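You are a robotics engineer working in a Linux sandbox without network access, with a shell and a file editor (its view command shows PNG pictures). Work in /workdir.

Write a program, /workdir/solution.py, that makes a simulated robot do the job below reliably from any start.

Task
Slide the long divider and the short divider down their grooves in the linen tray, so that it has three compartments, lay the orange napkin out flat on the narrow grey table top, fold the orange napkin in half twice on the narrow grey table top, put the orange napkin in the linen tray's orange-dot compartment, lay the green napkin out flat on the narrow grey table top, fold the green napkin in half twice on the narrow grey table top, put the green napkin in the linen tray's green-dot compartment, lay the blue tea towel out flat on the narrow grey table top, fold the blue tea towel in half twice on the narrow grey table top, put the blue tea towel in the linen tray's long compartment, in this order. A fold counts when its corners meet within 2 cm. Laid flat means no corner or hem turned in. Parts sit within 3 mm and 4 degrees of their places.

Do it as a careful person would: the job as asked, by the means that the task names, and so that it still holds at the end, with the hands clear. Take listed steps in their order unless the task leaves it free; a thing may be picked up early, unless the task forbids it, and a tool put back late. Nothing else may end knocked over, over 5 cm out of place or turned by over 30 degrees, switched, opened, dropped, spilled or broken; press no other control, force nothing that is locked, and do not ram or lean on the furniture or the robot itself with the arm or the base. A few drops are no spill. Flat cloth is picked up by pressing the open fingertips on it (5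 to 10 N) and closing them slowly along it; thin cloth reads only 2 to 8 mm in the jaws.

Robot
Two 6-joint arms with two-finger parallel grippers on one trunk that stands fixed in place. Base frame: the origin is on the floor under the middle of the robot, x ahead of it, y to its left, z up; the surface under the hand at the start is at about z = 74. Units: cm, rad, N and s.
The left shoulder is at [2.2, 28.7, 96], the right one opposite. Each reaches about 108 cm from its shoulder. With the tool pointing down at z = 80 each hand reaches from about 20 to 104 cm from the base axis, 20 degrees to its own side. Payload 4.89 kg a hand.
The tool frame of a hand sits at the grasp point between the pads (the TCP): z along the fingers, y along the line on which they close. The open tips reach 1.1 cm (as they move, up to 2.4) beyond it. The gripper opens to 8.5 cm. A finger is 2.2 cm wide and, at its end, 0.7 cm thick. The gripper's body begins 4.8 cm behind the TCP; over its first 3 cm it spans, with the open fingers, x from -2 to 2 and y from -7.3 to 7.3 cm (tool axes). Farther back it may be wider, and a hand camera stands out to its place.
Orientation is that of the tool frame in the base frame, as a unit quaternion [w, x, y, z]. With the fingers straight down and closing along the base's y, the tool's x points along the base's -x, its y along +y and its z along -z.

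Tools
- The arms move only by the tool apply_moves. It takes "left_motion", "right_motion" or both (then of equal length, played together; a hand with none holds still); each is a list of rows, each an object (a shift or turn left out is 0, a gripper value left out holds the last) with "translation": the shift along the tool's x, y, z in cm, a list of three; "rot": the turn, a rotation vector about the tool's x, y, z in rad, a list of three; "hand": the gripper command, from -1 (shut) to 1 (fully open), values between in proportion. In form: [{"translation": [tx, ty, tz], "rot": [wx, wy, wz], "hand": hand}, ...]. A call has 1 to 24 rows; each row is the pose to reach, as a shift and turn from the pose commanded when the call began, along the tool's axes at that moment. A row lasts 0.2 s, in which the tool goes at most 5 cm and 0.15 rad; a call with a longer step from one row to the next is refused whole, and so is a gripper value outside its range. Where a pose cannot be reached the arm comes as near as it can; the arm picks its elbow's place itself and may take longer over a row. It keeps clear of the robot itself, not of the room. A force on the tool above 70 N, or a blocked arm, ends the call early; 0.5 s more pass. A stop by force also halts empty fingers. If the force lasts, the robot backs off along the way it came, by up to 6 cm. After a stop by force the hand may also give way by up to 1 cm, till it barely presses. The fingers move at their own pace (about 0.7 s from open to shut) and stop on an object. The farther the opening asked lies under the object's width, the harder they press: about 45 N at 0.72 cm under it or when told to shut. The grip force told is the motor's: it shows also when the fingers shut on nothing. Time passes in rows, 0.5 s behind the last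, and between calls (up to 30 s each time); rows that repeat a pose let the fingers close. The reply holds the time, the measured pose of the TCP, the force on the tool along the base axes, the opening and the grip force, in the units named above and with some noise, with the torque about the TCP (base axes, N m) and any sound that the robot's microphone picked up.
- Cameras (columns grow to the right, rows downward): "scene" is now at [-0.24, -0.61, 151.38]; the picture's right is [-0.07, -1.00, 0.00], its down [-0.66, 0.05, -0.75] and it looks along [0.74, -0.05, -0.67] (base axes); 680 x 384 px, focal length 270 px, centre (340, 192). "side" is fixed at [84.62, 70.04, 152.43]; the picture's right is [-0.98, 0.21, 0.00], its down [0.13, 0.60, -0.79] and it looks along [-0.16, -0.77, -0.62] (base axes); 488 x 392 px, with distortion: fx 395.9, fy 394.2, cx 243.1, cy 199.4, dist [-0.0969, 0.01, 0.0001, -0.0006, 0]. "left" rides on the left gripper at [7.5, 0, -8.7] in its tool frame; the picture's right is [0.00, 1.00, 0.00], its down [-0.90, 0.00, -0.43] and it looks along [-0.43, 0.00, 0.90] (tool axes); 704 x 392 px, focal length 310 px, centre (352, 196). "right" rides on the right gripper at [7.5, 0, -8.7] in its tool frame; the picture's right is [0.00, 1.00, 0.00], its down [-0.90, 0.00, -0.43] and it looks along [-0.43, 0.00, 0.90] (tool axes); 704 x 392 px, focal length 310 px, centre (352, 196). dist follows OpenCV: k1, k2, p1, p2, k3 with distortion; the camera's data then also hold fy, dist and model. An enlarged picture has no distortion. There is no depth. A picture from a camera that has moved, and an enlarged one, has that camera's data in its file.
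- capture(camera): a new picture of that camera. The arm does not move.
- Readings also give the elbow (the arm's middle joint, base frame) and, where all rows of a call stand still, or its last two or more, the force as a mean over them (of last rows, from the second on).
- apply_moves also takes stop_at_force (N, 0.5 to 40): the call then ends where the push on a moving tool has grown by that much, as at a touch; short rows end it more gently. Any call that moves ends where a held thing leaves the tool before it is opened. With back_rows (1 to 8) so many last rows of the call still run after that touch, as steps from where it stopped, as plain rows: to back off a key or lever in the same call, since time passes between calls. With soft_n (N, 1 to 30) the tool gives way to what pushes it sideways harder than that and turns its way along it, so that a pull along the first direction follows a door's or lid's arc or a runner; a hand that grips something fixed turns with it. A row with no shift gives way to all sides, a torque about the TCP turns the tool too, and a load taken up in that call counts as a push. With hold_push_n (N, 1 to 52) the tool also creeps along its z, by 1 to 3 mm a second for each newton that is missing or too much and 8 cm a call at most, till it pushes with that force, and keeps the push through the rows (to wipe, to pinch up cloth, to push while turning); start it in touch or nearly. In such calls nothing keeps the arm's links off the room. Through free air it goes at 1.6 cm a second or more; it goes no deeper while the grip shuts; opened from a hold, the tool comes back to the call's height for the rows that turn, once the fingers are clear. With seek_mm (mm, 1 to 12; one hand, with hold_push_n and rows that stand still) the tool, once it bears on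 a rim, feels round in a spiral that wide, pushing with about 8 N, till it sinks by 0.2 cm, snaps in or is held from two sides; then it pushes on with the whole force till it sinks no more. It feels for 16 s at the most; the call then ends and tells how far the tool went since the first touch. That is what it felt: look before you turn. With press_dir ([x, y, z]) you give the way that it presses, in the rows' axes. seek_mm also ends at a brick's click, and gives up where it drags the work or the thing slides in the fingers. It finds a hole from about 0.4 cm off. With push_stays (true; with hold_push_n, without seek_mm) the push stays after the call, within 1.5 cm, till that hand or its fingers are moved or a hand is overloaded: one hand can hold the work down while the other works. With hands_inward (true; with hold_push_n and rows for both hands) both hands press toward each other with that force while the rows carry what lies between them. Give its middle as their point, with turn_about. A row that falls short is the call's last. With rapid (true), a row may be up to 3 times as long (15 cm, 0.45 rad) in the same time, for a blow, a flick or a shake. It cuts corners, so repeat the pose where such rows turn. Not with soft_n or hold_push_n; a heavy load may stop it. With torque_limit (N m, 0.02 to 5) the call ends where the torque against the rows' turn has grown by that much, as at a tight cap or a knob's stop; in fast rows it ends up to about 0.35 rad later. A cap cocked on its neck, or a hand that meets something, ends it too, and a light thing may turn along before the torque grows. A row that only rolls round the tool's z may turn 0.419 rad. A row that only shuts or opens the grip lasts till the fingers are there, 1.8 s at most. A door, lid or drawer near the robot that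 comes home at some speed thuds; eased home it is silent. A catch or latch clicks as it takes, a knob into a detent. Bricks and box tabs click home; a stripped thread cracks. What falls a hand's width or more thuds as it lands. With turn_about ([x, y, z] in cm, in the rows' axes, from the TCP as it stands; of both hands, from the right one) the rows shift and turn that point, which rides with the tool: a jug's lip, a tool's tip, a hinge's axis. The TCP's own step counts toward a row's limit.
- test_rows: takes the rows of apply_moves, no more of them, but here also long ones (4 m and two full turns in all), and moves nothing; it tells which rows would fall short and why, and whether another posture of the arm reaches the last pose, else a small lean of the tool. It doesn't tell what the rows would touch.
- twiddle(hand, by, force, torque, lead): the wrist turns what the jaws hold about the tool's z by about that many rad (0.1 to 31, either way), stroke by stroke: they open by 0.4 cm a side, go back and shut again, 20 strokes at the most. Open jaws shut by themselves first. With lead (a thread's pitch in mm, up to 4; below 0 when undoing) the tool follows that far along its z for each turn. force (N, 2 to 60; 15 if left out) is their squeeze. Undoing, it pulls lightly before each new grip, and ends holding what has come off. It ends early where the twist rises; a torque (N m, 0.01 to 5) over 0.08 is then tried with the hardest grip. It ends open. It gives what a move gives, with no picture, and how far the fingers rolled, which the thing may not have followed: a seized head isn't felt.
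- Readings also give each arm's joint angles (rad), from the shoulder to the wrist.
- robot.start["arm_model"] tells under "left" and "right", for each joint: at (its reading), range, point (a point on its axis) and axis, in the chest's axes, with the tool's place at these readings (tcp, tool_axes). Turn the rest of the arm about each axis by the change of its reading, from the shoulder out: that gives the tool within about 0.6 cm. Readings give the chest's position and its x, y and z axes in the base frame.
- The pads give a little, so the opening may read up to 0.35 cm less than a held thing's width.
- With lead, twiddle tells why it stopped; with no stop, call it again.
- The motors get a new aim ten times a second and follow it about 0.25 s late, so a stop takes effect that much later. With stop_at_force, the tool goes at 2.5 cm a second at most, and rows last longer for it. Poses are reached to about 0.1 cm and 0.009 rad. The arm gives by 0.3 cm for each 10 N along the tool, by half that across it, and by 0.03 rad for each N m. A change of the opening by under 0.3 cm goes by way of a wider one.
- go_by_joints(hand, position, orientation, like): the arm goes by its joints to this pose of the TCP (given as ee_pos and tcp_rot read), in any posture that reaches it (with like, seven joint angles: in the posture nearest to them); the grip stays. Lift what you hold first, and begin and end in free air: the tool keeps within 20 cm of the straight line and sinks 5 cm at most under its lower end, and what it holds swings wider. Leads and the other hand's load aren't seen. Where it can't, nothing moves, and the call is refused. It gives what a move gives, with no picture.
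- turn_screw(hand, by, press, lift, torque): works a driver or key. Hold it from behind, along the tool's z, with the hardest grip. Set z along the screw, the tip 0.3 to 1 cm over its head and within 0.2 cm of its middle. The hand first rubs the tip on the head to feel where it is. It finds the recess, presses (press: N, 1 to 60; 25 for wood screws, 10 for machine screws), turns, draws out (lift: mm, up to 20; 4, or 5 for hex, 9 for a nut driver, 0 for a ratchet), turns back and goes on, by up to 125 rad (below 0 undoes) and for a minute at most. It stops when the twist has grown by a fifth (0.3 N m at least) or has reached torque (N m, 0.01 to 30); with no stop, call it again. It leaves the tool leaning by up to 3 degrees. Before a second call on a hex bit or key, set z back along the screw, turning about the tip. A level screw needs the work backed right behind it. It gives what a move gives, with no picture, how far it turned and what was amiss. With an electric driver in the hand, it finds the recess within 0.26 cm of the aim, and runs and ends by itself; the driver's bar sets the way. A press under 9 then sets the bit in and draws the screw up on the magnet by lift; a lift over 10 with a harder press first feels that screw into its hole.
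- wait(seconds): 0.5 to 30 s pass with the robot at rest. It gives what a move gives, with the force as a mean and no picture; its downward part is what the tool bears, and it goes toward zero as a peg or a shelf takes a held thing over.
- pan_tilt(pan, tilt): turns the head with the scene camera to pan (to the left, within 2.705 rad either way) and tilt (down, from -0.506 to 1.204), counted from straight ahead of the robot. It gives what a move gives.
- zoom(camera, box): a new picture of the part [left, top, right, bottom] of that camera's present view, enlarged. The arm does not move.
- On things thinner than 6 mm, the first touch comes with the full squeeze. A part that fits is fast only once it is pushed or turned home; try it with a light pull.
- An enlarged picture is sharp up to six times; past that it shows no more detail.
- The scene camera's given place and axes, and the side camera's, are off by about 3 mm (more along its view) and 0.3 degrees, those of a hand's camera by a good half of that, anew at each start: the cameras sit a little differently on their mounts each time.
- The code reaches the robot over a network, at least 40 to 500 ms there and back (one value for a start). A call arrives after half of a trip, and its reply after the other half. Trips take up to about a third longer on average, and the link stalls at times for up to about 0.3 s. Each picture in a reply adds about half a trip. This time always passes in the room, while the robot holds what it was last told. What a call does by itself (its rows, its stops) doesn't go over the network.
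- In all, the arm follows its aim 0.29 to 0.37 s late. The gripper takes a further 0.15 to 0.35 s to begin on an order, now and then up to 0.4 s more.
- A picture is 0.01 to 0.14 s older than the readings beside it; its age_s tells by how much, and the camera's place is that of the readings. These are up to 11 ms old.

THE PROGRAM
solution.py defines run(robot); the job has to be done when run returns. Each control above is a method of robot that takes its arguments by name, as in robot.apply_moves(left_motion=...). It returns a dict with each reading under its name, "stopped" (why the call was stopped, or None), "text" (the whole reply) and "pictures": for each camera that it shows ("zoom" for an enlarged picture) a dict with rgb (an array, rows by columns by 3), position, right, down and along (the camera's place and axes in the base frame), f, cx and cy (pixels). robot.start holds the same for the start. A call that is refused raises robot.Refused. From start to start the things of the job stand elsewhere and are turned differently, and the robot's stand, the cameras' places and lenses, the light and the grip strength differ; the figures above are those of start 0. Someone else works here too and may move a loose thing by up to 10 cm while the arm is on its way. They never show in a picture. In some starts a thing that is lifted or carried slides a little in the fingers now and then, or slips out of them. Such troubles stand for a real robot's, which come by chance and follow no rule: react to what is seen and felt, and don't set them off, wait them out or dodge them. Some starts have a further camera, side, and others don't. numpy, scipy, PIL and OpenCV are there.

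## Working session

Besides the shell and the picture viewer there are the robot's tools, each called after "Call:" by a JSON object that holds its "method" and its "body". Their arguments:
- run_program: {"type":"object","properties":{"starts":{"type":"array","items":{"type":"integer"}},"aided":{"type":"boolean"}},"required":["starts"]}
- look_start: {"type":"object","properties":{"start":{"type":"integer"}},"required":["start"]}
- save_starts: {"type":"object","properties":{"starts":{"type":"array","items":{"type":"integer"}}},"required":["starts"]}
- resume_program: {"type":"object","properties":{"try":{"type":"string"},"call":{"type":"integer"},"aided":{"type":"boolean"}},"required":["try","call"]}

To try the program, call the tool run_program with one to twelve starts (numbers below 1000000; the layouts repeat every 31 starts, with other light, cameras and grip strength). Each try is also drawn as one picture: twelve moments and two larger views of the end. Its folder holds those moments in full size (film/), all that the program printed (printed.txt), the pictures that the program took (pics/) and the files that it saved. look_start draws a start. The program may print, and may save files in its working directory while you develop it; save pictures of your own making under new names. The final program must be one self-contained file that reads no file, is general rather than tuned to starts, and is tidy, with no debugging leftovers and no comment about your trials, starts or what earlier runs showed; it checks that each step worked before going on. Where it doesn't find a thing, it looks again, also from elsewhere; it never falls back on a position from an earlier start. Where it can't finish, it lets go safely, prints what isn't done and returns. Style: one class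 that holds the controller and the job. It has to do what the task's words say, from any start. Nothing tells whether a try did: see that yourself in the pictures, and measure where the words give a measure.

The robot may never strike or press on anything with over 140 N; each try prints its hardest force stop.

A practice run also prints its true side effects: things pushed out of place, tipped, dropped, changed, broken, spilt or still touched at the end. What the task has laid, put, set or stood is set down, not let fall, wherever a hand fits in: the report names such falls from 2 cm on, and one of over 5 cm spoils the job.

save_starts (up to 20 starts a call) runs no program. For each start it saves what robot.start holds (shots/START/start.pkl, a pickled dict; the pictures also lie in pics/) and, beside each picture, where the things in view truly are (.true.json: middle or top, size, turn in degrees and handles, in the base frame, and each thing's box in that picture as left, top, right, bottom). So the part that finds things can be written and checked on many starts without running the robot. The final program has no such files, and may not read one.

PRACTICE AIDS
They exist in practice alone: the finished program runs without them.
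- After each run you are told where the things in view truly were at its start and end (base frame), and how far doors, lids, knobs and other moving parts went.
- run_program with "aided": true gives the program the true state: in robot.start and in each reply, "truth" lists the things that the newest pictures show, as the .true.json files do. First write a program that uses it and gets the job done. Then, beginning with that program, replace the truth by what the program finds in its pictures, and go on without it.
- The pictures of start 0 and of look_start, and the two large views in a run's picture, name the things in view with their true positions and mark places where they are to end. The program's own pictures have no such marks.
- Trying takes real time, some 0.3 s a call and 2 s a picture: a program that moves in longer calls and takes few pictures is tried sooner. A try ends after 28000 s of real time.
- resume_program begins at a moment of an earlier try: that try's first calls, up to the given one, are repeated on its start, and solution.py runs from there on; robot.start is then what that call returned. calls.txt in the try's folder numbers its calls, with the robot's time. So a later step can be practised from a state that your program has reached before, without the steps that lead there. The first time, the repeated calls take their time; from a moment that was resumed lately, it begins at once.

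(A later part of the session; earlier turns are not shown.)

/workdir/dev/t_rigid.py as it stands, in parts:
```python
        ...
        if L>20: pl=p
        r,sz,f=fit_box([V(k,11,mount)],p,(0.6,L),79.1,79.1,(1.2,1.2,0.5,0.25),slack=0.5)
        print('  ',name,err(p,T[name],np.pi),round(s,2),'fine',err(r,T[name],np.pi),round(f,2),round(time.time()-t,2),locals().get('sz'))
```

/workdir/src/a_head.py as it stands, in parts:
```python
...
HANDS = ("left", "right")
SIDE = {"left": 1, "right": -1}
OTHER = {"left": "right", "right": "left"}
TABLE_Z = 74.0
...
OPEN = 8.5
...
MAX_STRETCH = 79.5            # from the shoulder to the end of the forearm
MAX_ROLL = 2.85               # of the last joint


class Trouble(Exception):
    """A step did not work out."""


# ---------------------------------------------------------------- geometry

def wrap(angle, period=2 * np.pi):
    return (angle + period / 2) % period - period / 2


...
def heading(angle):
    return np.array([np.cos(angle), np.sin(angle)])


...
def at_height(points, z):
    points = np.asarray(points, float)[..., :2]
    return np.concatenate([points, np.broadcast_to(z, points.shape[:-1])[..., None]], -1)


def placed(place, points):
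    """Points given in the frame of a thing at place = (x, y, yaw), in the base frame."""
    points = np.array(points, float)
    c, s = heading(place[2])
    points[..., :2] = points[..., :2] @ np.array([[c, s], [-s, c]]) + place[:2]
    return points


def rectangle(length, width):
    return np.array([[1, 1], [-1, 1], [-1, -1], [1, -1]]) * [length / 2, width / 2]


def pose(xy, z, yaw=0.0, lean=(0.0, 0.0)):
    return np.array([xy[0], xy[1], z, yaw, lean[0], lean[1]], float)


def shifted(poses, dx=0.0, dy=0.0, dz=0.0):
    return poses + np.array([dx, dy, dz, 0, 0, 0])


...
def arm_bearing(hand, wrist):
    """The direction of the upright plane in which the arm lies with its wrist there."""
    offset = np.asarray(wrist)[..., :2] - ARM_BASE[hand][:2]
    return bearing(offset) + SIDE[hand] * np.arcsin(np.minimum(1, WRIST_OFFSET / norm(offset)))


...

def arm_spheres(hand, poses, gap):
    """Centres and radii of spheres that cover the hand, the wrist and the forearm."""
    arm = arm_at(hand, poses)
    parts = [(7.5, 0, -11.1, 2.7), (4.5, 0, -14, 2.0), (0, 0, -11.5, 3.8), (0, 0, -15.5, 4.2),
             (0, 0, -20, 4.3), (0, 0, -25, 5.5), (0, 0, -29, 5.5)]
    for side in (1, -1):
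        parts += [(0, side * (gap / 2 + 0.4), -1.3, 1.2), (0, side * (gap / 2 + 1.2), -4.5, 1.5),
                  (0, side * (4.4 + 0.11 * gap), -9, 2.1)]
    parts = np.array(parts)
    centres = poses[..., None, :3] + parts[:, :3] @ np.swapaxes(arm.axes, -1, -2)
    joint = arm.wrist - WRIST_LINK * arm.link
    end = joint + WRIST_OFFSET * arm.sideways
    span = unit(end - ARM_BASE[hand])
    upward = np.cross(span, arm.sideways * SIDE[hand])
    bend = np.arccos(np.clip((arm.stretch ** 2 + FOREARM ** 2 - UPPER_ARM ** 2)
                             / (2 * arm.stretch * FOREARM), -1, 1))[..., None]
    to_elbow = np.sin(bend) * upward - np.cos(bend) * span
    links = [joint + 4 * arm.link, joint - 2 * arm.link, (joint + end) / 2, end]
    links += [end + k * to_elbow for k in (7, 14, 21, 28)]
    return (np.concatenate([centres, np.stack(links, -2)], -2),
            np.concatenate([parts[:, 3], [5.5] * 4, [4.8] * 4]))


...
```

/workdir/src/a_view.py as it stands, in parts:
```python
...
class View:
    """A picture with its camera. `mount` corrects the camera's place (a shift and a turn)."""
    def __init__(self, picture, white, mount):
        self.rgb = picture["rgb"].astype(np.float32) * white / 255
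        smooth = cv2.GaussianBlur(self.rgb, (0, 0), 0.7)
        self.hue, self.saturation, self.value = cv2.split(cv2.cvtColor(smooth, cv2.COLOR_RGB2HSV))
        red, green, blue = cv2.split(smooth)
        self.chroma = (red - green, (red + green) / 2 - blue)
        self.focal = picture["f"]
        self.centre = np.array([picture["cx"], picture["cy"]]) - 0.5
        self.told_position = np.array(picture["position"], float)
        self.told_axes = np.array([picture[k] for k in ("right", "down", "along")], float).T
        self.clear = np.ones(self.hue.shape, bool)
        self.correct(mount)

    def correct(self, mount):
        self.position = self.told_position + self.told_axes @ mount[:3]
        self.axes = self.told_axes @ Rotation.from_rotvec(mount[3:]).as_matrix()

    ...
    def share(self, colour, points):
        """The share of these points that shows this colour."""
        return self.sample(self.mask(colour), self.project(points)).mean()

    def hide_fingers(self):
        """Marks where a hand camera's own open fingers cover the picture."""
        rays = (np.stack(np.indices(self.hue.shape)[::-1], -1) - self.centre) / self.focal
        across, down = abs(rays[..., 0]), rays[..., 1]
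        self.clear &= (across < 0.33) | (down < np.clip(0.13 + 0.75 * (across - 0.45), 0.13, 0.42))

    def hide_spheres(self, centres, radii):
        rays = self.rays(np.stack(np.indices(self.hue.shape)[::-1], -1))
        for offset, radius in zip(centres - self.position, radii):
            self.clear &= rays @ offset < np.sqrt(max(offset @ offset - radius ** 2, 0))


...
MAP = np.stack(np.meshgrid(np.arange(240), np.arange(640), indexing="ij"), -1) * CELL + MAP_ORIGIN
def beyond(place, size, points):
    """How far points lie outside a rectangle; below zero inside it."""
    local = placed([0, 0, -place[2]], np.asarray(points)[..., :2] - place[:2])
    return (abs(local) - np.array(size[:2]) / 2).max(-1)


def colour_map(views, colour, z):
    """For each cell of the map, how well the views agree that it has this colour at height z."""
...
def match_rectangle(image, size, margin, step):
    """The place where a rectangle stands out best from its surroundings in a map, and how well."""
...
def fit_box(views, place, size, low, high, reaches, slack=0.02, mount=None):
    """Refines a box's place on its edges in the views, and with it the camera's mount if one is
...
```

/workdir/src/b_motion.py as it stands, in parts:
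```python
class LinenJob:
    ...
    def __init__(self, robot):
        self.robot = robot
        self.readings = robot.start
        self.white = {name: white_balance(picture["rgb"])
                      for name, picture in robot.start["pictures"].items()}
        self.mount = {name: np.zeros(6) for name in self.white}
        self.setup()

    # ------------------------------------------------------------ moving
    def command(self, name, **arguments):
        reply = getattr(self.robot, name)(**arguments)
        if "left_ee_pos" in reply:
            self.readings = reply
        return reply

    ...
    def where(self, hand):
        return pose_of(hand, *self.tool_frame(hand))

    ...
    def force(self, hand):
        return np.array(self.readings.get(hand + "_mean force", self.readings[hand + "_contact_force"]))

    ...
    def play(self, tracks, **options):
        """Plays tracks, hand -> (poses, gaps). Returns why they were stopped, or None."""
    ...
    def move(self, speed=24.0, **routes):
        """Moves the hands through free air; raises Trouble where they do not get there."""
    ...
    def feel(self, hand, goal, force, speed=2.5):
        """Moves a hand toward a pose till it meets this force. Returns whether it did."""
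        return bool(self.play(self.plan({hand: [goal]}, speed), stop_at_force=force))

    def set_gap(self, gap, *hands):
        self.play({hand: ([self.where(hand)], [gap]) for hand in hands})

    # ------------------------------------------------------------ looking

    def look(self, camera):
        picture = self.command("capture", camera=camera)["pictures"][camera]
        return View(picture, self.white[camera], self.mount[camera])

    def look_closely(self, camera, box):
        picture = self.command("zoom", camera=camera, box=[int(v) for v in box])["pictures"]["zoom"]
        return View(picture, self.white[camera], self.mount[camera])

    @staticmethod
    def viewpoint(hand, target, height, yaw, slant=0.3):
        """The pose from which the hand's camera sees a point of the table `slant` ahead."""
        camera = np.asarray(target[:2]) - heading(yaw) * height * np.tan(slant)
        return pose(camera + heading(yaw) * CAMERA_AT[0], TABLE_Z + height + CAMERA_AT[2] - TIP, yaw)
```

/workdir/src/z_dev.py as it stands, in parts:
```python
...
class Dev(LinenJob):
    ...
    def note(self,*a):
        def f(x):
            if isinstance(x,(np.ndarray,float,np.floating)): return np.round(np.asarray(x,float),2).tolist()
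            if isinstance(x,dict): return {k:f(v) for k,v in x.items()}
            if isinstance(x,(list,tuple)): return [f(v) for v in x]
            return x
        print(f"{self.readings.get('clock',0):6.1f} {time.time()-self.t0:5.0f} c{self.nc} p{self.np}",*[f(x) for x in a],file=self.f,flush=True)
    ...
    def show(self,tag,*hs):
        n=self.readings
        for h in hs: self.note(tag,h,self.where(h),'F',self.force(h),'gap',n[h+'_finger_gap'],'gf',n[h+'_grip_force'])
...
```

```bash
cd /workdir && python3 - <<'E'
s=open('src/a_view.py').read()
s=s.replace("self.chroma = (red - green, (red + green) / 2 - blue)","self.chroma = np.maximum([red - green, (red + green) / 2 - blue], 0)")
open('src/a_view.py','w').write(s)
s=open('src/a_head.py').read()
s=s.replace('''MAX_ROLL = 2.85               # of the last joint
''','''MAX_ROLL = 2.85               # of the last joint
REST = {hand: np.array([50.0, 32.0 * SIDE[hand], 105.0, 0, 0, 0]) for hand in HANDS}

TRAY_SIZE, TRAY_FLOOR_Z, TRAY_RIM_Z = (38.0, 36.8), 74.6, 79.0
DOTS = {"orange": (-9.45, 8.95), "green": (-9.45, -8.95)}        # in the tray's frame
STAND_SIZE, STAND_FLOOR_Z = (5.4, 15.0), 74.5
DIVIDER_HEIGHT, DIVIDER_GRIP = 4.8, 2.4
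Divider = namedtuple("Divider", "name size seat ribbed")           # seat: in the tray's frame
DIVIDERS = (Divider("long divider", (0.6, 35.0), (-0.4, 0.0, 0.0), True),
            Divider("short divider", (0.6, 17.3), (-9.45, 0.0, np.pi / 2), False))
''')
s=s.replace('''def rectangle(length''','''def compose(place, inner):
    """The place in the base frame of a thing whose place is `inner` in another thing's frame."""
    return np.append(placed(place, inner[:2]), place[2] + inner[2])


def rectangle(length''')
s=s.replace('''def arm_spheres(''','''def handy_yaw(hand, xy, yaw, period=2 * np.pi):
    """The equivalent of this yaw that rolls the wrist least."""
    outward = arm_bearing(hand, xy)
    return outward + wrap(yaw - outward, period)


def arm_spheres(''')
open('src/a_head.py','w').write(s)
s=open('src/b_motion.py').read()
s=s.replace('''        self.setup()
''','''        self.tray = None
''')
s=s.replace('''    def look(self, camera):
        picture = self.command("capture", camera=camera)["pictures"][camera]
        return View(picture, self.white[camera], self.mount[camera])
''','''    def look(self, hand):
        """A view from a hand's camera, with the fingers and the other arm marked as in the way."""
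        picture = self.command("capture", camera=hand)["pictures"][hand]
        view = View(picture, self.white[hand], self.mount[hand])
        view.hide_fingers()
        view.hide_spheres(*arm_spheres(OTHER[hand], self.where(OTHER[hand]), OPEN))
        return view

    def look_at(self, hand, target, height, yaw=0.0, slant=0.3):
        self.move(**{hand: [(self.viewpoint(hand, target, height, yaw, slant), OPEN)]})
        return self.look(hand)
''')
s=s.replace('''    def set_gap(self, gap, *hands):
        self.play({hand: ([self.where(hand)], [gap]) for hand in hands})
''','''    def set_gap(self, gap, *hands):
        self.play({hand: ([self.where(hand)], [gap]) for hand in hands})

    def grip(self, *hands):
        """Shuts the fingers and waits till they press."""
        self.set_gap(0, *hands)
        for _ in range(4):
            if min(self.readings[hand + "_grip_force"] for hand in hands) > 15:
                break
            self.command("wait", seconds=0.5)

    def rise(self, z, *hands):
        self.move(**{hand: [shifted(self.where(hand), dz=max(z - self.where(hand)[2], 0))]
                     for hand in hands})
''')
open('src/b_motion.py','w').write(s)
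E
cat > src/c_rigid.py <<'E'

    # ------------------------------------------------------------ the tray

    def survey(self, shift=0.0):
        """Views of the whole table from both hands."""
        self.rise(92, *HANDS)
        self.move(left=[(self.viewpoint("left", (82, 5 + shift), 50, 0, 0.38), OPEN)],
                  right=[(self.viewpoint("right", (82, -55 + shift), 52, 0, 0.38), OPEN)])
        return [self.look(hand) for hand in HANDS]

    def locate_tray(self, view):
        """Updates the tray's place from a view. Returns whether the tray is there."""
        if self.tray is not None:
            place, _, fitting = fit_box([view], self.tray, TRAY_SIZE, TABLE_Z, TRAY_RIM_Z, (0.8, 0.3))
            if fitting > 0.6:
                self.tray = place
                return True
        place, score = match_rectangle(colour_map([view], "wood", TRAY_RIM_Z), TRAY_SIZE, 0.7, 0.06)
        options = [place + [0, 0, k * np.pi / 2] for k in range(4)]
        if self.tray is None:
            spot = rectangle(1.5, 1.5)
            place = max(options, key=lambda option: sum(
                view.share(colour, at_height(placed(option, dot + spot), TRAY_FLOOR_Z))
                for colour, dot in DOTS.items()))
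        else:
            place = min(options, key=lambda option: abs(wrap(option[2] - self.tray[2])))
        if score < 0.55:
            return False
        self.tray = fit_box([view], place, TRAY_SIZE, TABLE_Z, TRAY_RIM_Z, (1.5, 0.6, 0.3))[0]
        return True

    def measure_tray(self, overview):
        """Fits the tray in views from several sides, which also calibrates the right camera."""
        if not self.locate_tray(overview):
            raise Trouble("the tray is not in sight")
        outward = arm_bearing("right", self.tray)
        views = [overview] + [self.look_at("right", self.tray, 40, outward + turn, 0.36)
                              for turn in (-1.4, 1.4)]
        mount = self.mount["right"].copy()
        self.tray, _, fitting = fit_box(views, self.tray, TRAY_SIZE, TABLE_Z, TRAY_RIM_Z,
                                        (1.5, 0.6, 0.3), mount=mount)
        self.note("tray", self.tray, fitting, mount[:3], np.degrees(mount[3:]))
        if fitting < 0.6:
            raise Trouble("the views of the tray disagree")
        self.mount["right"] = mount
        overview.correct(mount)

    # ------------------------------------------------------------ the dividers

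    def spot_divider(self, divider, views):
        """The rough place of a divider that stands outside the tray."""
        image = colour_map(views, "brown", STAND_FLOOR_Z + DIVIDER_HEIGHT)
        image[beyond(self.tray, TRAY_SIZE, MAP) < 0.5] = 0
        place, score = match_rectangle(image, divider.size, 0.9, 0.025)
        self.note("spot", place, score)
        if score < 0.6:
            raise Trouble(f"the {divider.name} is not in sight")
        return place

    def measure_divider(self, divider, place):
        """The exact place of a divider, with its ribs toward its -x, and the view from above it."""
        z = STAND_FLOOR_Z + DIVIDER_HEIGHT - 0.45
        for height in (29, 33, 26):
            yaw = handy_yaw("right", place, place[2], np.pi)
            view = self.look_at("right", place, height, yaw, 0.0)
            found, size, fitting = fit_box([view], place, divider.size, z, z, (1.5, 1.5, 0.5, 0.25), 0.5)
            self.note("divider", found, size, fitting)
            if fitting < 0.5 or abs(size[1] - divider.size[1]) > 0.45:
                place = self.spot_divider(divider, [view])
                continue
            ribs = np.stack(np.meshgrid([0.5, 0.65, 0.8], [-0.6, -0.45, 0.45, 0.6]), -1)
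            sides = [view.share("brown", at_height(placed(found, ribs * side), z)) for side in (-1, 1)]
            self.note("ribs", sides)
            return found + [0, 0, np.pi * (sides[1] > sides[0])], view
        raise Trouble(f"the {divider.name} cannot be made out")

    @staticmethod
    def clear_spot(view, place, offsets, width):
        """Of these offsets along a thing, the first with the least cloth where the fingers go."""
        footprint = np.stack(np.meshgrid(np.linspace(-width, width, 9), np.linspace(-2, 2, 9)), -1)
        footprint = footprint[abs(footprint[..., 0]) > 0.5]
        return min(offsets, key=lambda offset: round(20 * sum(
            view.share(colour, at_height(placed(place, footprint + [0, offset]), TABLE_Z + 2))
            for colour in ("orange", "green", "blue"))))

    @staticmethod
    def carrying_yaws(hand, start, goal, period):
        """The hand's yaws for taking a long thing across its width at one place and setting it down
        at another. The thing looks the same when turned by `period`."""
        options = []
        for half_turns in (-1, 0, 1):
            first = handy_yaw(hand, start, start[2] + np.pi / 2, np.pi) + half_turns * np.pi
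            second = handy_yaw(hand, goal, first + goal[2] - start[2], period)
            rolls = abs(first - arm_bearing(hand, start)), abs(second - arm_bearing(hand, goal))
            options.append((max(rolls), first, second))
        return min(options)[1:]

    def steady(self, hand, goal):
        """Goes to a pose and takes out what is left of the error."""
        self.move(**{hand: [goal]})
        self.command("wait", seconds=0.5)
        self.move(**{hand: [goal]}, speed=2)

    def fit_divider(self, divider, views):
        place, view = self.measure_divider(divider, self.spot_divider(divider, views))
        offsets = (2.4, -2.4, 4, -4, 6, -6) if divider.ribbed else (0, 2, -2, 4, -4, 5.5, -5.5)
        hold = (0, self.clear_spot(view, place, offsets, 2.0))
        seat = compose(self.tray, divider.seat)
        first, second = self.carrying_yaws("right", place, seat, np.pi * (1 + divider.ribbed))
        seat[2] = place[2] + second - first
        take = pose(placed(place, hold), STAND_FLOOR_Z + DIVIDER_HEIGHT - DIVIDER_GRIP, first)
        self.move(right=[(shifted(take, dz=6), 2.6)])
        self.look("right")
        self.move(right=[shifted(take, dz=3)])
        if self.feel("right", take, 6):
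            raise Trouble(f"the fingers met the {divider.name}")
        self.grip("right")
        self.show("gripped", "right")
        self.move(right=[shifted(take, dz=2)], speed=6)
        home = pose(placed(seat, hold), TRAY_FLOOR_Z + DIVIDER_HEIGHT - DIVIDER_GRIP, second)
        self.move(right=[shifted(take, dz=9), shifted(home, dz=9)])
        self.look("right")
        self.move(right=[shifted(home, dz=5.2)], speed=12)
        self.note("err", 10 * (self.where("right") - shifted(home, dz=5.2)) * [1, 1, 1, 17, 17, 17])
        self.show("above", "right")
        met = self.feel("right", shifted(home, dz=0.6), 3)
        self.note("in", met, self.where("right") - home, self.force("right"), self.readings["right_moment"])
        met = self.feel("right", shifted(home, dz=-1.0), 10)
        self.note("home", met, self.where("right") - home, self.force("right"), self.readings["right_moment"])
        self.set_gap(2.6, "right")
        self.rise(90, "right")
        view = self.look_at("right", self.tray, 48, 0, 0.36)
        self.note("tray", self.locate_tray(view), self.tray)
        return view

    # ------------------------------------------------------------ the stand

    def locate_stand(self, views):
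        image = colour_map(views, "wood", TABLE_Z + 0.9)
        image[beyond(self.tray, TRAY_SIZE, MAP) < 2] = 0
        place, score = match_rectangle(image, STAND_SIZE, 0.4, 0.04)
        self.note("stand", place, score)
        if score < 0.5:
            raise Trouble("the stand is not in sight")
        return place

    def carry_stand(self, place, goal):
        view = self.look_at("right", place, 30, 0, 0.15)
        place = self.locate_stand([view])
        hold = (0, self.clear_spot(view, place, (4.6, -4.6, 0), 5.0))
        first, second = self.carrying_yaws("right", place, goal, np.pi)
        goal = np.append(goal[:2], place[2] + second - first)
        take = pose(placed(place, hold), TABLE_Z - 0.1, first)
        put = pose(placed(goal, hold), TABLE_Z - 0.1, second)
        self.move(right=[shifted(take, dz=8), shifted(take, dz=2.2)])
        self.feel("right", take, 6)
        self.grip("right")
        self.show("gripped", "right")
        self.move(right=[shifted(take, dz=7), shifted(put, dz=7), shifted(put, dz=1.2)])
        self.show("carried", "right")
        self.feel("right", shifted(put, dz=-0.5), 3)
        self.show("put", "right")
        self.set_gap(7, "right")
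        self.rise(88, "right")
        return place

    def beside_tray(self):
        """A place for the stand along the tray's left wall."""
        yaw = wrap(self.tray[2], np.pi / 2)
        place = compose([*self.tray[:2], yaw], (0, 25.5, np.pi / 2))
        place[:2] += heading(yaw) * (70.5 - place[0])
        return place
E
cat > src/e5.py <<'E'
def run(robot):
    b=Dev(robot)
    try:
        views=b.survey()
        b.move(left=[REST['left']])
        b.measure_tray(views[1])
        for d in DIVIDERS:
            b.fit_divider(d,views)
            b.note('TRUTH',[(b.T[n]['centre'],b.T[n]['yaw'],b.T[n]['tilt']) for n in ('linen tray',d.name)])
        views=b.survey()
        b.move(left=[REST['left']])
        s=b.locate_stand(views)
        s=b.carry_stand(s,b.beside_tray())
        b.note('TRUTH',s,b.T.get('divider stand'))
        views=b.survey()
        b.note('TRUTH',b.beside_tray(),b.T.get('divider stand'))
    except Exception:
        b.note(traceback.format_exc())
E
cat > build.sh <<'E'
#!/bin/bash
cd /workdir; cat src/a_head.py src/a_view.py $(ls src/a_x*.py 2>/dev/null) src/b_motion.py src/c_rigid.py $(ls src/d_*.py 2>/dev/null) src/z_dev.py src/$1.py > solution.py; python3 -c "import ast;ast.parse(open('solution.py').read())"
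E
chmod +x build.sh; ./build.sh e5; python3 dev/fake.py 0; cat /tmp/fake/log.txt; sed -i 's/79.1,79.1/78.85,78.85/' dev/t_rigid.py; cd dev;  python3 t_rigid.py | grep divider | cut -c1-20,44-
```

```text
0 ok 71.20000000000002
  13.4     1 c9 p4 tray [81.6, -56.99, 4.73] 0.83 [-0.0, 0.02, -0.11] [0.17, -0.02, -0.01]
  13.4     2 c9 p4 spot [66.0, -13.5, 0.02] 0.81
  16.4     2 c11 p5 divider [66.43, -13.92, 0.02] [1.67, 35.07] 0.76
  16.4     2 c11 p5 ribs [0.92, 1.0]
  23.4     2 c16 p6 gripped right [66.47, -16.32, 76.9, -1.55, -0.0, 0.0] F [0.6, -0.1, -0.3] gap 0.15 gf 30
  29.2     2 c20 p7 err [-0.0, 0.0, -0.0, 0.0, -0.0, 0.0]
  29.2     2 c20 p7 above right [84.0, -56.55, 82.2, 0.02, -0.0, 0.0] F [0.6, -0.1, -0.3] gap 0.15 gf 30
  32.0     2 c21 p7 in False [-0.0, 0.0, 0.6, 0.0, -0.0, 0.0] [0.6, -0.1, -0.3] [0.01, 0.01, 0.02]
  33.6     2 c22 p7 home False [-0.0, 0.0, -1.0, 0.0, -0.0, 0.0] [0.6, -0.1, -0.3] [0.01, 0.01, 0.02]
  38.0     2 c26 p8 tray True [81.6, -56.99, 4.73]
  38.0     2 c26 p8 TRUTH [[[81.7, -57.0, 76.5], -89.0, 0], [[66.7, -13.8, 76.9], 1.0, 0]]
  38.0     3 c26 p8 spot [66.25, -23.0, 0.02] 0.85
  40.6     3 c28 p9 divider [66.24, -22.68, 0.02] [2.36, 17.4] 0.73
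  40.6     3 c28 p9 ribs [0.21, 1.0]
  47.6     3 c33 p10 gripped right [66.24, -22.68, 76.9, 1.6, -0.0, 0.0] F [0.6, -0.1, -0.3] gap 0.15 gf 30
  55.6     3 c37 p11 err [0.0, 0.0, -0.0, -0.0, -0.0, 0.0]
  55.6     3 c37 p11 above right [81.41, -47.55, 82.2, -1.55, -0.0, 0.0] F [0.6, -0.1, -0.3] gap 0.15 gf 30
  58.4     3 c38 p11 in False [0.0, 0.0, 0.6, -0.0, -0.0, 0.0] [0.6, -0.1, -0.3] [0.01, 0.01, 0.02]
  60.0     3 c39 p11 home False [0.0, 0.0, -1.0, -0.0, -0.0, 0.0] [0.6, -0.1, -0.3] [0.01, 0.01, 0.02]
  65.4     3 c43 p12 tray True [81.6, -56.99, 4.73]
  65.4     3 c43 p12 TRUTH [[[81.7, -57.0, 76.5], -89.0, 0], [[70.4, -13.7, 76.9], 1.0, 0]]
  71.2     4 c48 p14 stand [103.25, -45.5, 3.0] 0.43
  71.2     4 c48 p14 Traceback (most recent call last):
  File "/workdir/solution.py", line 754, in run
    s=b.locate_stand(views)
  File "/workdir/solution.py", line 667, in locate_stand
    raise Trouble("the stand is not in sight")
sol.Trouble: the stand is not in sight

   long divider [ 0. fine [0.277 0.029 0.062] 0.89 0.95 [ 0.59  35.072]
   short divider [-05 fine [ 0.038 -0.013  0.094] 0.91 1.01 [ 0.626 17.285]
   long divider [ 0. fine [ 0.241 -0.1   -0.008] 0.84 0.93 [ 0.602 35.016]
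   short divider [-05 fine [ 0.065 -0.127 -0.023] 0.73 1.0 [ 0.875 17.225]
   long divider [ 0. fine [ 0.186 -0.043 -0.234] 0.84 0.94 [ 0.607 35.061]
   short divider [-04 fine [ 0.018 -0.107 -0.218] 0.82 0.94 [ 0.638 17.27 ]
   long divider [ 0. fine [0.227 0.015 0.222] 0.8 0.92 [ 0.617 35.011]
   short divider [-02 fine [ 0.05  -0.037  0.24 ] 0.75 1.01 [ 0.86  17.272]
   long divider [ 0. fine [ 0.182  0.046 -0.141] 0.81 0.99 [ 0.596 35.062]
   short divider [-04 fine [-0.069  0.029 -0.057] 0.86 1.05 [ 0.628 17.268]
   long divider [ 0. fine [ 0.3   -1.2    0.617] 0.0 0.96 [ 0.6 35. ]
   short divider [-04 fine [ 0.123 -0.003  0.144] 0.77 1.08 [ 0.819 17.178]
   long divider [ 0. fine [ 0.31  -0.05   0.576] 0.84 1.05 [ 0.625 35.048]
   short divider [-05 fine [ 0.108 -0.007  0.743] 0.84 1.09 [ 0.798 17.219]
   long divider [ 0. fine [ 0.342 -0.072 -0.313] 0.85 1.0 [ 0.604 34.988]
   short divider [-04 fine [ 0.197  0.011 -0.245] 0.77 1.05 [ 0.892 17.177]
   long divider [ 0.ne [ 0.257 -0.079 -0.427] 0.84 0.94 [ 0.608 35.049]
   short divider [-0ine [-0.017 -0.024 -0.403] 0.82 1.03 [ 0.66  17.252]
```

Call:
{"method": "run_program", "body": {"starts": [0,1,2,3,4,5,6,7,8,9,11,24], "aided": true}}

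```text
start 0: the program ran to its end; ended at 111 s after 61 calls; force stops 0; side effects: none; picture: runs/007_start0/film.png
truly, at the start (base frame, cm): linen tray middle [81.7, -57.0, 76.5], turned -89.0 degrees; long divider middle [66.7, -13.8, 76.9], turned 1.0 degrees; short divider middle [70.4, -13.7, 76.9], turned 1.0 degrees; orange napkin middle [85.6, -17.9, 76.0]; narrow grey table top top [83.3, -27.0, 74.0], turned -90.0 degrees; linen tray's orange-dot compartment top [90.5, -47.4, 74.6], turned -89.0 degrees; green napkin middle [74.5, 22.8, 75.8]; linen tray's green-dot compartment top [72.6, -47.7, 74.6], turned -89.0 degrees; blue tea towel middle [88.2, 5.3, 76.0]; linen tray's long compartment top [81.9, -66.1, 74.6], turned -89.0 degrees; divider stand middle [68.7, -13.7, 74.8], turned 1.0 degrees
truly, at the end (base frame, cm): linen tray middle [81.7, -57.0, 76.5], turned -89.0 degrees; long divider middle [81.6, -56.3, 79.0], turned -89.0 degrees; short divider middle [70.3, -33.3, 76.9], turned -90.0 degrees; orange napkin middle [85.6, -17.9, 76.0]; narrow grey table top top [83.3, -27.0, 74.0], turned -90.0 degrees; linen tray's orange-dot compartment top [90.5, -47.4, 74.6], turned -89.0 degrees; green napkin middle [74.5, 22.8, 75.8]; linen tray's green-dot compartment top [72.6, -47.7, 74.6], turned -89.0 degrees; blue tea towel middle [88.2, 5.3, 76.0]; linen tray's long compartment top [81.9, -66.1, 74.6], turned -89.0 degrees

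start 1: the program ran to its end; ended at 106 s after 61 calls; force stops 0; side effects: none; picture: runs/007_start1/film.png
truly, at the start (base frame, cm): linen tray middle [83.5, -62.6, 76.5], turned 96.0 degrees; long divider middle [67.0, -8.7, 76.9], turned -1.0 degrees; short divider middle [70.7, -8.8, 76.9], turned -1.0 degrees; orange napkin middle [81.4, -20.6, 75.9]; narrow grey table top top [83.3, -27.0, 74.0], turned -90.0 degrees; linen tray's orange-dot compartment top [75.5, -72.9, 74.6], turned 96.0 degrees; green napkin middle [74.5, 22.8, 75.8]; linen tray's green-dot compartment top [93.3, -71.1, 74.6], turned 96.0 degrees; blue tea towel middle [88.2, 5.3, 76.0]; linen tray's long compartment top [82.6, -53.6, 74.6], turned 96.0 degrees; divider stand middle [69.0, -8.8, 74.8], turned -1.0 degrees; door middle [5.0, -97.2, 99.9], turned to 0.0 degrees (shut 0.0, open 100.0)
truly, at the end (base frame, cm): linen tray middle [83.5, -62.5, 76.5], turned 96.0 degrees; long divider middle [83.6, -63.1, 79.0], turned 96.0 degrees; short divider middle [84.4, -71.9, 79.7], turned -174.0 degrees; orange napkin middle [81.4, -20.6, 75.9]; narrow grey table top top [83.3, -27.0, 74.0], turned -90.0 degrees; linen tray's orange-dot compartment top [75.5, -72.8, 74.6], turned 96.0 degrees; green napkin middle [74.5, 22.8, 75.8]; linen tray's green-dot compartment top [93.4, -71.1, 74.6], turned 96.0 degrees; blue tea towel middle [88.2, 5.3, 76.0]; linen tray's long compartment top [82.6, -53.5, 74.6], turned 96.0 degrees
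truly, parts that move: door turns from 0 (shut) to 100 (open) degrees: 0 at the start, 0 to 0 on the way, 0 at the end

start 2: the program ran to its end; ended at 130 s after 63 calls; force stops 0; side effects: none; picture: runs/007_start2/film.png
truly, at the start (base frame, cm): linen tray middle [82.7, -57.8, 76.5], turned -90.0 degrees; long divider middle [64.6, -12.7, 76.9], turned 1.0 degrees; short divider middle [68.3, -12.6, 76.9], turned 1.0 degrees; orange napkin middle [83.9, -18.2, 75.7]; narrow grey table top top [83.3, -27.0, 74.0], turned -90.0 degrees; linen tray's orange-dot compartment top [91.6, -48.3, 74.6], turned -90.0 degrees; green napkin middle [74.5, 22.8, 75.8]; linen tray's green-dot compartment top [73.7, -48.4, 74.6], turned -90.0 degrees; blue tea towel middle [88.2, 5.3, 76.0]; linen tray's long compartment top [82.7, -66.8, 74.6], turned -90.0 degrees; divider stand middle [66.6, -12.7, 74.8], turned 1.0 degrees
truly, at the end (base frame, cm): linen tray middle [82.7, -57.8, 76.5], turned -90.0 degrees; long divider middle [82.8, -57.3, 79.2], turned -90.0 degrees; short divider middle [70.3, -34.1, 76.9], turned -91.0 degrees; orange napkin middle [83.9, -18.2, 75.7]; narrow grey table top top [83.3, -27.0, 74.0], turned -90.0 degrees; linen tray's orange-dot compartment top [91.6, -48.3, 74.6], turned -90.0 degrees; green napkin middle [74.5, 22.8, 75.8]; linen tray's green-dot compartment top [73.7, -48.4, 74.6], turned -90.0 degrees; blue tea towel middle [88.2, 5.3, 76.0]; linen tray's long compartment top [82.7, -66.8, 74.6], turned -90.0 degrees

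start 3: the program ran to its end; ended at 106 s after 57 calls; force stops 0; side effects: none; picture: runs/007_start3/film.png
truly, at the start (base frame, cm): linen tray middle [82.7, -62.4, 76.5], turned 81.0 degrees; long divider middle [70.4, -7.8, 76.9], turned -5.0 degrees; short divider middle [74.1, -8.1, 76.9], turned -5.0 degrees; orange napkin middle [82.8, -18.2, 76.0]; narrow grey table top top [83.3, -27.0, 74.0], turned -90.0 degrees; linen tray's orange-dot compartment top [72.4, -70.3, 74.6], turned 81.0 degrees; green napkin middle [74.5, 22.8, 75.8]; linen tray's green-dot compartment top [90.1, -73.1, 74.6], turned 81.0 degrees; blue tea towel middle [88.2, 5.3, 76.0]; linen tray's long compartment top [84.1, -53.4, 74.6], turned 81.0 degrees; divider stand middle [72.4, -8.0, 74.8], turned -5.0 degrees
truly, at the end (base frame, cm): linen tray middle [82.7, -62.4, 76.5], turned 81.0 degrees; long divider middle [82.6, -63.1, 77.0], turned 81.0 degrees; short divider middle [81.2, -71.7, 77.0], turned 171.0 degrees; orange napkin middle [82.8, -18.2, 75.9]; narrow grey table top top [83.3, -27.0, 74.0], turned -90.0 degrees; linen tray's orange-dot compartment top [72.4, -70.3, 74.6], turned 81.0 degrees; green napkin middle [74.5, 22.8, 75.8]; linen tray's green-dot compartment top [90.1, -73.1, 74.6], turned 81.0 degrees; blue tea towel middle [88.2, 5.3, 76.0]; linen tray's long compartment top [84.1, -53.4, 74.6], turned 81.0 degrees; divider stand middle [70.5, -33.7, 74.8], turned -94.0 degrees

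start 4: the program ran to its end; ended at 118 s after 63 calls; force stops 0; side effects: none; picture: runs/007_start4/film.png
truly, at the start (base frame, cm): linen tray middle [81.3, -57.6, 76.5], turned -89.0 degrees; long divider middle [66.3, -10.3, 76.9], turned -13.0 degrees; short divider middle [69.9, -11.1, 76.9], turned -13.0 degrees; orange napkin middle [87.8, -17.8, 76.0]; narrow grey table top top [83.3, -27.0, 74.0], turned -90.0 degrees; linen tray's orange-dot compartment top [90.1, -48.0, 74.6], turned -89.0 degrees; green napkin middle [74.5, 22.8, 75.8]; linen tray's green-dot compartment top [72.2, -48.2, 74.6], turned -89.0 degrees; blue tea towel middle [88.2, 5.3, 76.0]; linen tray's long compartment top [81.4, -66.6, 74.6], turned -89.0 degrees; divider stand middle [68.3, -10.7, 74.8], turned -13.0 degrees
truly, at the end (base frame, cm): linen tray middle [81.3, -57.6, 76.5], turned -89.0 degrees; long divider middle [81.3, -56.8, 77.0], turned -89.0 degrees; short divider middle [81.1, -48.0, 77.0], turned -179.0 degrees; orange napkin middle [87.8, -17.8, 76.0]; narrow grey table top top [83.3, -27.0, 74.0], turned -90.0 degrees; linen tray's orange-dot compartment top [90.1, -48.0, 74.6], turned -89.0 degrees; green napkin middle [74.5, 22.8, 75.8]; linen tray's green-dot compartment top [72.2, -48.2, 74.6], turned -89.0 degrees; blue tea towel middle [88.2, 5.3, 76.0]; linen tray's long compartment top [81.4, -66.6, 74.6], turned -89.0 degrees

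start 5: the program ran to its end; ended at 122 s after 64 calls; force stops 0; side effects: none; picture: runs/007_start5/film.png
truly, at the start (base frame, cm): linen tray middle [82.3, -64.7, 76.5], turned -95.0 degrees; long divider middle [67.4, -23.4, 76.9], turned 0.0 degrees; short divider middle [71.1, -23.4, 76.9], turned 0.0 degrees; orange napkin middle [81.1, -32.7, 76.0]; narrow grey table top top [83.3, -32.0, 74.0], turned -90.0 degrees; linen tray's orange-dot compartment top [92.0, -56.1, 74.6], turned -95.0 degrees; green napkin middle [74.5, 17.8, 75.8]; linen tray's green-dot compartment top [74.2, -54.5, 74.6], turned -95.0 degrees; blue tea towel middle [88.2, 0.3, 76.0]; linen tray's long compartment top [81.5, -73.7, 74.6], turned -95.0 degrees; divider stand middle [69.4, -23.4, 74.8], turned 0.0 degrees
truly, at the end (base frame, cm): linen tray middle [82.3, -64.7, 76.5], turned -95.0 degrees; long divider middle [82.4, -64.0, 77.0], turned -95.0 degrees; short divider middle [83.2, -55.2, 77.0], turned 175.0 degrees; orange napkin middle [81.2, -32.6, 75.6]; narrow grey table top top [83.3, -32.0, 74.0], turned -90.0 degrees; linen tray's orange-dot compartment top [92.0, -56.1, 74.6], turned -95.0 degrees; green napkin middle [74.5, 17.8, 75.8]; linen tray's green-dot compartment top [74.2, -54.5, 74.6], turned -95.0 degrees; blue tea towel middle [88.2, 0.3, 76.0]; linen tray's long compartment top [81.5, -73.7, 74.6], turned -95.0 degrees

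start 6: the program ran to its end; ended at 145 s after 64 calls; force stops 0; side effects: none; picture: runs/007_start6/film.png
truly, at the start (base frame, cm): linen tray middle [84.8, -63.9, 76.5], turned -99.0 degrees; long divider middle [70.0, -11.7, 76.9], turned 8.0 degrees; short divider middle [73.6, -11.2, 76.9], turned 8.0 degrees; orange napkin middle [83.1, -22.5, 75.9]; narrow grey table top top [83.3, -32.0, 74.0], turned -90.0 degrees; linen tray's orange-dot compartment top [95.2, -56.0, 74.6], turned -99.0 degrees; green napkin middle [74.5, 17.8, 75.8]; linen tray's green-dot compartment top [77.5, -53.1, 74.6], turned -99.0 degrees; blue tea towel middle [88.2, 0.3, 76.0]; linen tray's long compartment top [83.3, -72.8, 74.6], turned -99.0 degrees; divider stand middle [71.9, -11.4, 74.8], turned 8.0 degrees
truly, at the end (base frame, cm): linen tray middle [84.8, -63.9, 76.5], turned -99.0 degrees; long divider middle [84.8, -63.2, 77.0], turned -100.0 degrees; short divider middle [86.2, -54.5, 77.0], turned 170.0 degrees; orange napkin middle [83.1, -22.5, 75.9]; narrow grey table top top [83.3, -32.0, 74.0], turned -90.0 degrees; linen tray's orange-dot compartment top [95.2, -56.0, 74.6], turned -99.0 degrees; green napkin middle [74.5, 17.8, 75.8]; linen tray's green-dot compartment top [77.5, -53.1, 74.6], turned -99.0 degrees; blue tea towel middle [88.2, 0.3, 76.0]; linen tray's long compartment top [83.3, -72.8, 74.6], turned -99.0 degrees

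start 7: the program ran to its end; ended at 131 s after 63 calls; force stops 0; side effects: none; picture: runs/007_start7/film.png
truly, at the start (base frame, cm): linen tray middle [81.9, -59.8, 76.5], turned -86.0 degrees; long divider middle [69.3, -10.2, 76.9], turned -4.0 degrees; short divider middle [73.0, -10.4, 76.9], turned -4.0 degrees; orange napkin middle [80.6, -20.8, 75.9]; narrow grey table top top [83.3, -27.0, 74.0], turned -90.0 degrees; linen tray's orange-dot compartment top [90.1, -49.8, 74.6], turned -86.0 degrees; green napkin middle [74.5, 22.8, 75.8]; linen tray's green-dot compartment top [72.3, -51.0, 74.6], turned -86.0 degrees; blue tea towel middle [88.2, 5.3, 76.0]; linen tray's long compartment top [82.5, -68.9, 74.6], turned -86.0 degrees; divider stand middle [71.3, -10.3, 74.8], turned -4.0 degrees; door middle [5.0, -97.2, 99.9], turned to 0.0 degrees (shut 0.0, open 100.0)
truly, at the end (base frame, cm): linen tray middle [81.9, -59.8, 76.5], turned -86.0 degrees; long divider middle [81.9, -59.2, 77.0], turned -86.0 degrees; short divider middle [81.2, -50.4, 79.3], turned -176.0 degrees; orange napkin middle [79.1, -34.3, 75.1]; narrow grey table top top [83.3, -27.0, 74.0], turned -90.0 degrees; linen tray's orange-dot compartment top [90.1, -49.8, 74.6], turned -86.0 degrees; green napkin middle [74.5, 22.8, 75.8]; linen tray's green-dot compartment top [72.3, -51.0, 74.6], turned -86.0 degrees; blue tea towel middle [88.2, 5.3, 76.0]; linen tray's long compartment top [82.5, -68.9, 74.6], turned -86.0 degrees
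truly, parts that move: door turns from 0 (shut) to 100 (open) degrees: 0 at the start, 0 to 0 on the way, 0 at the end

start 8: the program ran to its end; ended at 124 s after 62 calls; force stops 0; side effects: none; picture: runs/007_start8/film.png
truly, at the start (base frame, cm): linen tray middle [81.3, -58.1, 76.5], turned -91.0 degrees; long divider middle [67.2, -8.1, 76.9], turned 15.0 degrees; short divider middle [70.8, -7.2, 76.9], turned 15.0 degrees; orange napkin middle [87.3, -16.0, 76.0]; narrow grey table top top [83.3, -27.0, 74.0], turned -90.0 degrees; linen tray's orange-dot compartment top [90.4, -48.8, 74.6], turned -91.0 degrees; green napkin middle [74.5, 22.8, 75.8]; linen tray's green-dot compartment top [72.5, -48.6, 74.6], turned -91.0 degrees; blue tea towel middle [88.2, 5.3, 76.0]; linen tray's long compartment top [81.2, -67.2, 74.6], turned -91.0 degrees; divider stand middle [69.1, -7.6, 74.8], turned 15.0 degrees
truly, at the end (base frame, cm): linen tray middle [81.3, -58.1, 76.5], turned -91.0 degrees; long divider middle [81.3, -57.5, 79.0], turned -91.0 degrees; short divider middle [81.4, -48.7, 80.3], turned 179.0 degrees; orange napkin middle [87.3, -16.0, 76.0]; narrow grey table top top [83.3, -27.0, 74.0], turned -90.0 degrees; linen tray's orange-dot compartment top [90.4, -48.8, 74.6], turned -91.0 degrees; green napkin middle [74.5, 22.8, 75.8]; linen tray's green-dot compartment top [72.5, -48.6, 74.6], turned -91.0 degrees; blue tea towel middle [88.2, 5.3, 76.0]; linen tray's long compartment top [81.2, -67.2, 74.6], turned -91.0 degrees

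start 9: the program ran to its end; ended at 105 s after 63 calls; force stops 0; side effects: none; picture: runs/007_start9/film.png
truly, at the start (base frame, cm): linen tray middle [82.6, -56.0, 76.5], turned -90.0 degrees; long divider middle [61.2, -33.3, 76.4], turned -3.0 degrees; short divider middle [68.4, -16.0, 76.9], turned 0.0 degrees; orange napkin middle [83.7, -21.7, 76.1]; narrow grey table top top [83.3, -27.0, 74.0], turned -90.0 degrees; linen tray's orange-dot compartment top [91.5, -46.5, 74.6], turned -90.0 degrees; green napkin middle [74.5, 22.8, 75.8]; linen tray's green-dot compartment top [73.6, -46.5, 74.6], turned -90.0 degrees; blue tea towel middle [88.2, 5.3, 76.0]; linen tray's long compartment top [82.6, -65.0, 74.6], turned -90.0 degrees; door middle [5.0, -97.2, 99.9], turned to 0.0 degrees (shut 0.0, open 100.0); divider stand middle [66.7, -16.0, 74.8], turned 0.0 degrees
truly, at the end (base frame, cm): linen tray middle [82.5, -56.0, 76.5], turned -90.0 degrees; long divider middle [82.4, -55.4, 79.1], turned -90.0 degrees; short divider middle [82.5, -46.6, 79.7], turned 180.0 degrees; orange napkin middle [83.7, -21.7, 76.1]; narrow grey table top top [83.3, -27.0, 74.0], turned -90.0 degrees; linen tray's orange-dot compartment top [91.5, -46.6, 74.6], turned -90.0 degrees; green napkin middle [74.5, 22.8, 75.8]; linen tray's green-dot compartment top [73.6, -46.6, 74.6], turned -90.0 degrees; blue tea towel middle [88.2, 5.3, 76.0]; linen tray's long compartment top [82.5, -65.1, 74.6], turned -90.0 degrees
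truly, parts that move: door turns from 0 (shut) to 100 (open) degrees: 0 at the start, 0 to 0 on the way, 0 at the end

start 11: the program ran to its end; ended at 108 s after 61 calls; force stops 0; side effects: none; picture: runs/007_start11/film.png
truly, at the start (base frame, cm): linen tray middle [83.8, -66.3, 76.5], turned -6.0 degrees; long divider middle [65.1, -16.9, 76.9], turned -2.0 degrees; short divider middle [68.8, -17.1, 76.9], turned -2.0 degrees; orange napkin middle [90.2, -26.9, 76.0]; narrow grey table top top [83.3, -32.0, 74.0], turned -90.0 degrees; linen tray's orange-dot compartment top [75.3, -56.4, 74.6], turned -6.0 degrees; green napkin middle [74.5, 17.8, 75.8]; linen tray's green-dot compartment top [73.4, -74.2, 74.6], turned -6.0 degrees; blue tea towel middle [88.2, 0.3, 76.0]; linen tray's long compartment top [92.8, -67.3, 74.6], turned -6.0 degrees; divider stand middle [67.1, -17.0, 74.8], turned -2.0 degrees
truly, at the end (base frame, cm): linen tray middle [83.8, -66.3, 76.5], turned -6.0 degrees; long divider middle [83.1, -66.4, 77.0], turned -6.0 degrees; short divider middle [70.6, -41.1, 76.9], turned -94.0 degrees; orange napkin middle [90.2, -26.9, 76.0]; narrow grey table top top [83.3, -32.0, 74.0], turned -90.0 degrees; linen tray's orange-dot compartment top [75.3, -56.4, 74.6], turned -6.0 degrees; green napkin middle [74.5, 17.8, 75.8]; linen tray's green-dot compartment top [73.4, -74.2, 74.6], turned -6.0 degrees; blue tea towel middle [88.2, 0.3, 76.0]; linen tray's long compartment top [92.8, -67.3, 74.6], turned -6.0 degrees

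start 24: the program ran to its end; ended at 106 s after 61 calls; force stops 0; side effects: none; picture: runs/007_start24/film.png
truly, at the start (base frame, cm): linen tray middle [80.9, -72.8, 76.5], turned -90.0 degrees; long divider middle [64.1, -32.9, 76.9], turned 0.0 degrees; short divider middle [67.8, -33.0, 76.9], turned 0.0 degrees; orange napkin middle [86.5, -28.1, 76.0]; narrow grey table top top [83.3, -37.0, 74.0], turned -90.0 degrees; linen tray's orange-dot compartment top [89.7, -63.3, 74.6], turned -90.0 degrees; green napkin middle [74.5, 12.8, 75.8]; linen tray's green-dot compartment top [71.8, -63.5, 74.6], turned -90.0 degrees; blue tea towel middle [88.2, -4.7, 76.0]; linen tray's long compartment top [80.9, -81.9, 74.6], turned -90.0 degrees; door middle [5.0, -107.2, 99.9], turned to 0.0 degrees (shut 0.0, open 100.0)
truly, at the end (base frame, cm): linen tray middle [80.8, -72.8, 76.5], turned -90.0 degrees; long divider middle [80.9, -72.1, 77.0], turned -90.0 degrees; short divider middle [80.9, -63.3, 77.0], turned 1.0 degrees; orange napkin middle [86.5, -28.1, 76.0]; narrow grey table top top [83.3, -37.0, 74.0], turned -90.0 degrees; linen tray's orange-dot compartment top [89.7, -63.3, 74.6], turned -90.0 degrees; green napkin middle [74.5, 12.8, 75.8]; linen tray's green-dot compartment top [71.8, -63.5, 74.6], turned -90.0 degrees; blue tea towel middle [88.2, -4.7, 76.0]; linen tray's long compartment top [80.9, -81.9, 74.6], turned -90.0 degrees; divider stand middle [70.3, -47.5, 74.8], turned 91.0 degrees
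truly, parts that move: door turns from 0 (shut) to 100 (open) degrees: 0 at the start, 0 to 0 on the way, 0 at the end
```

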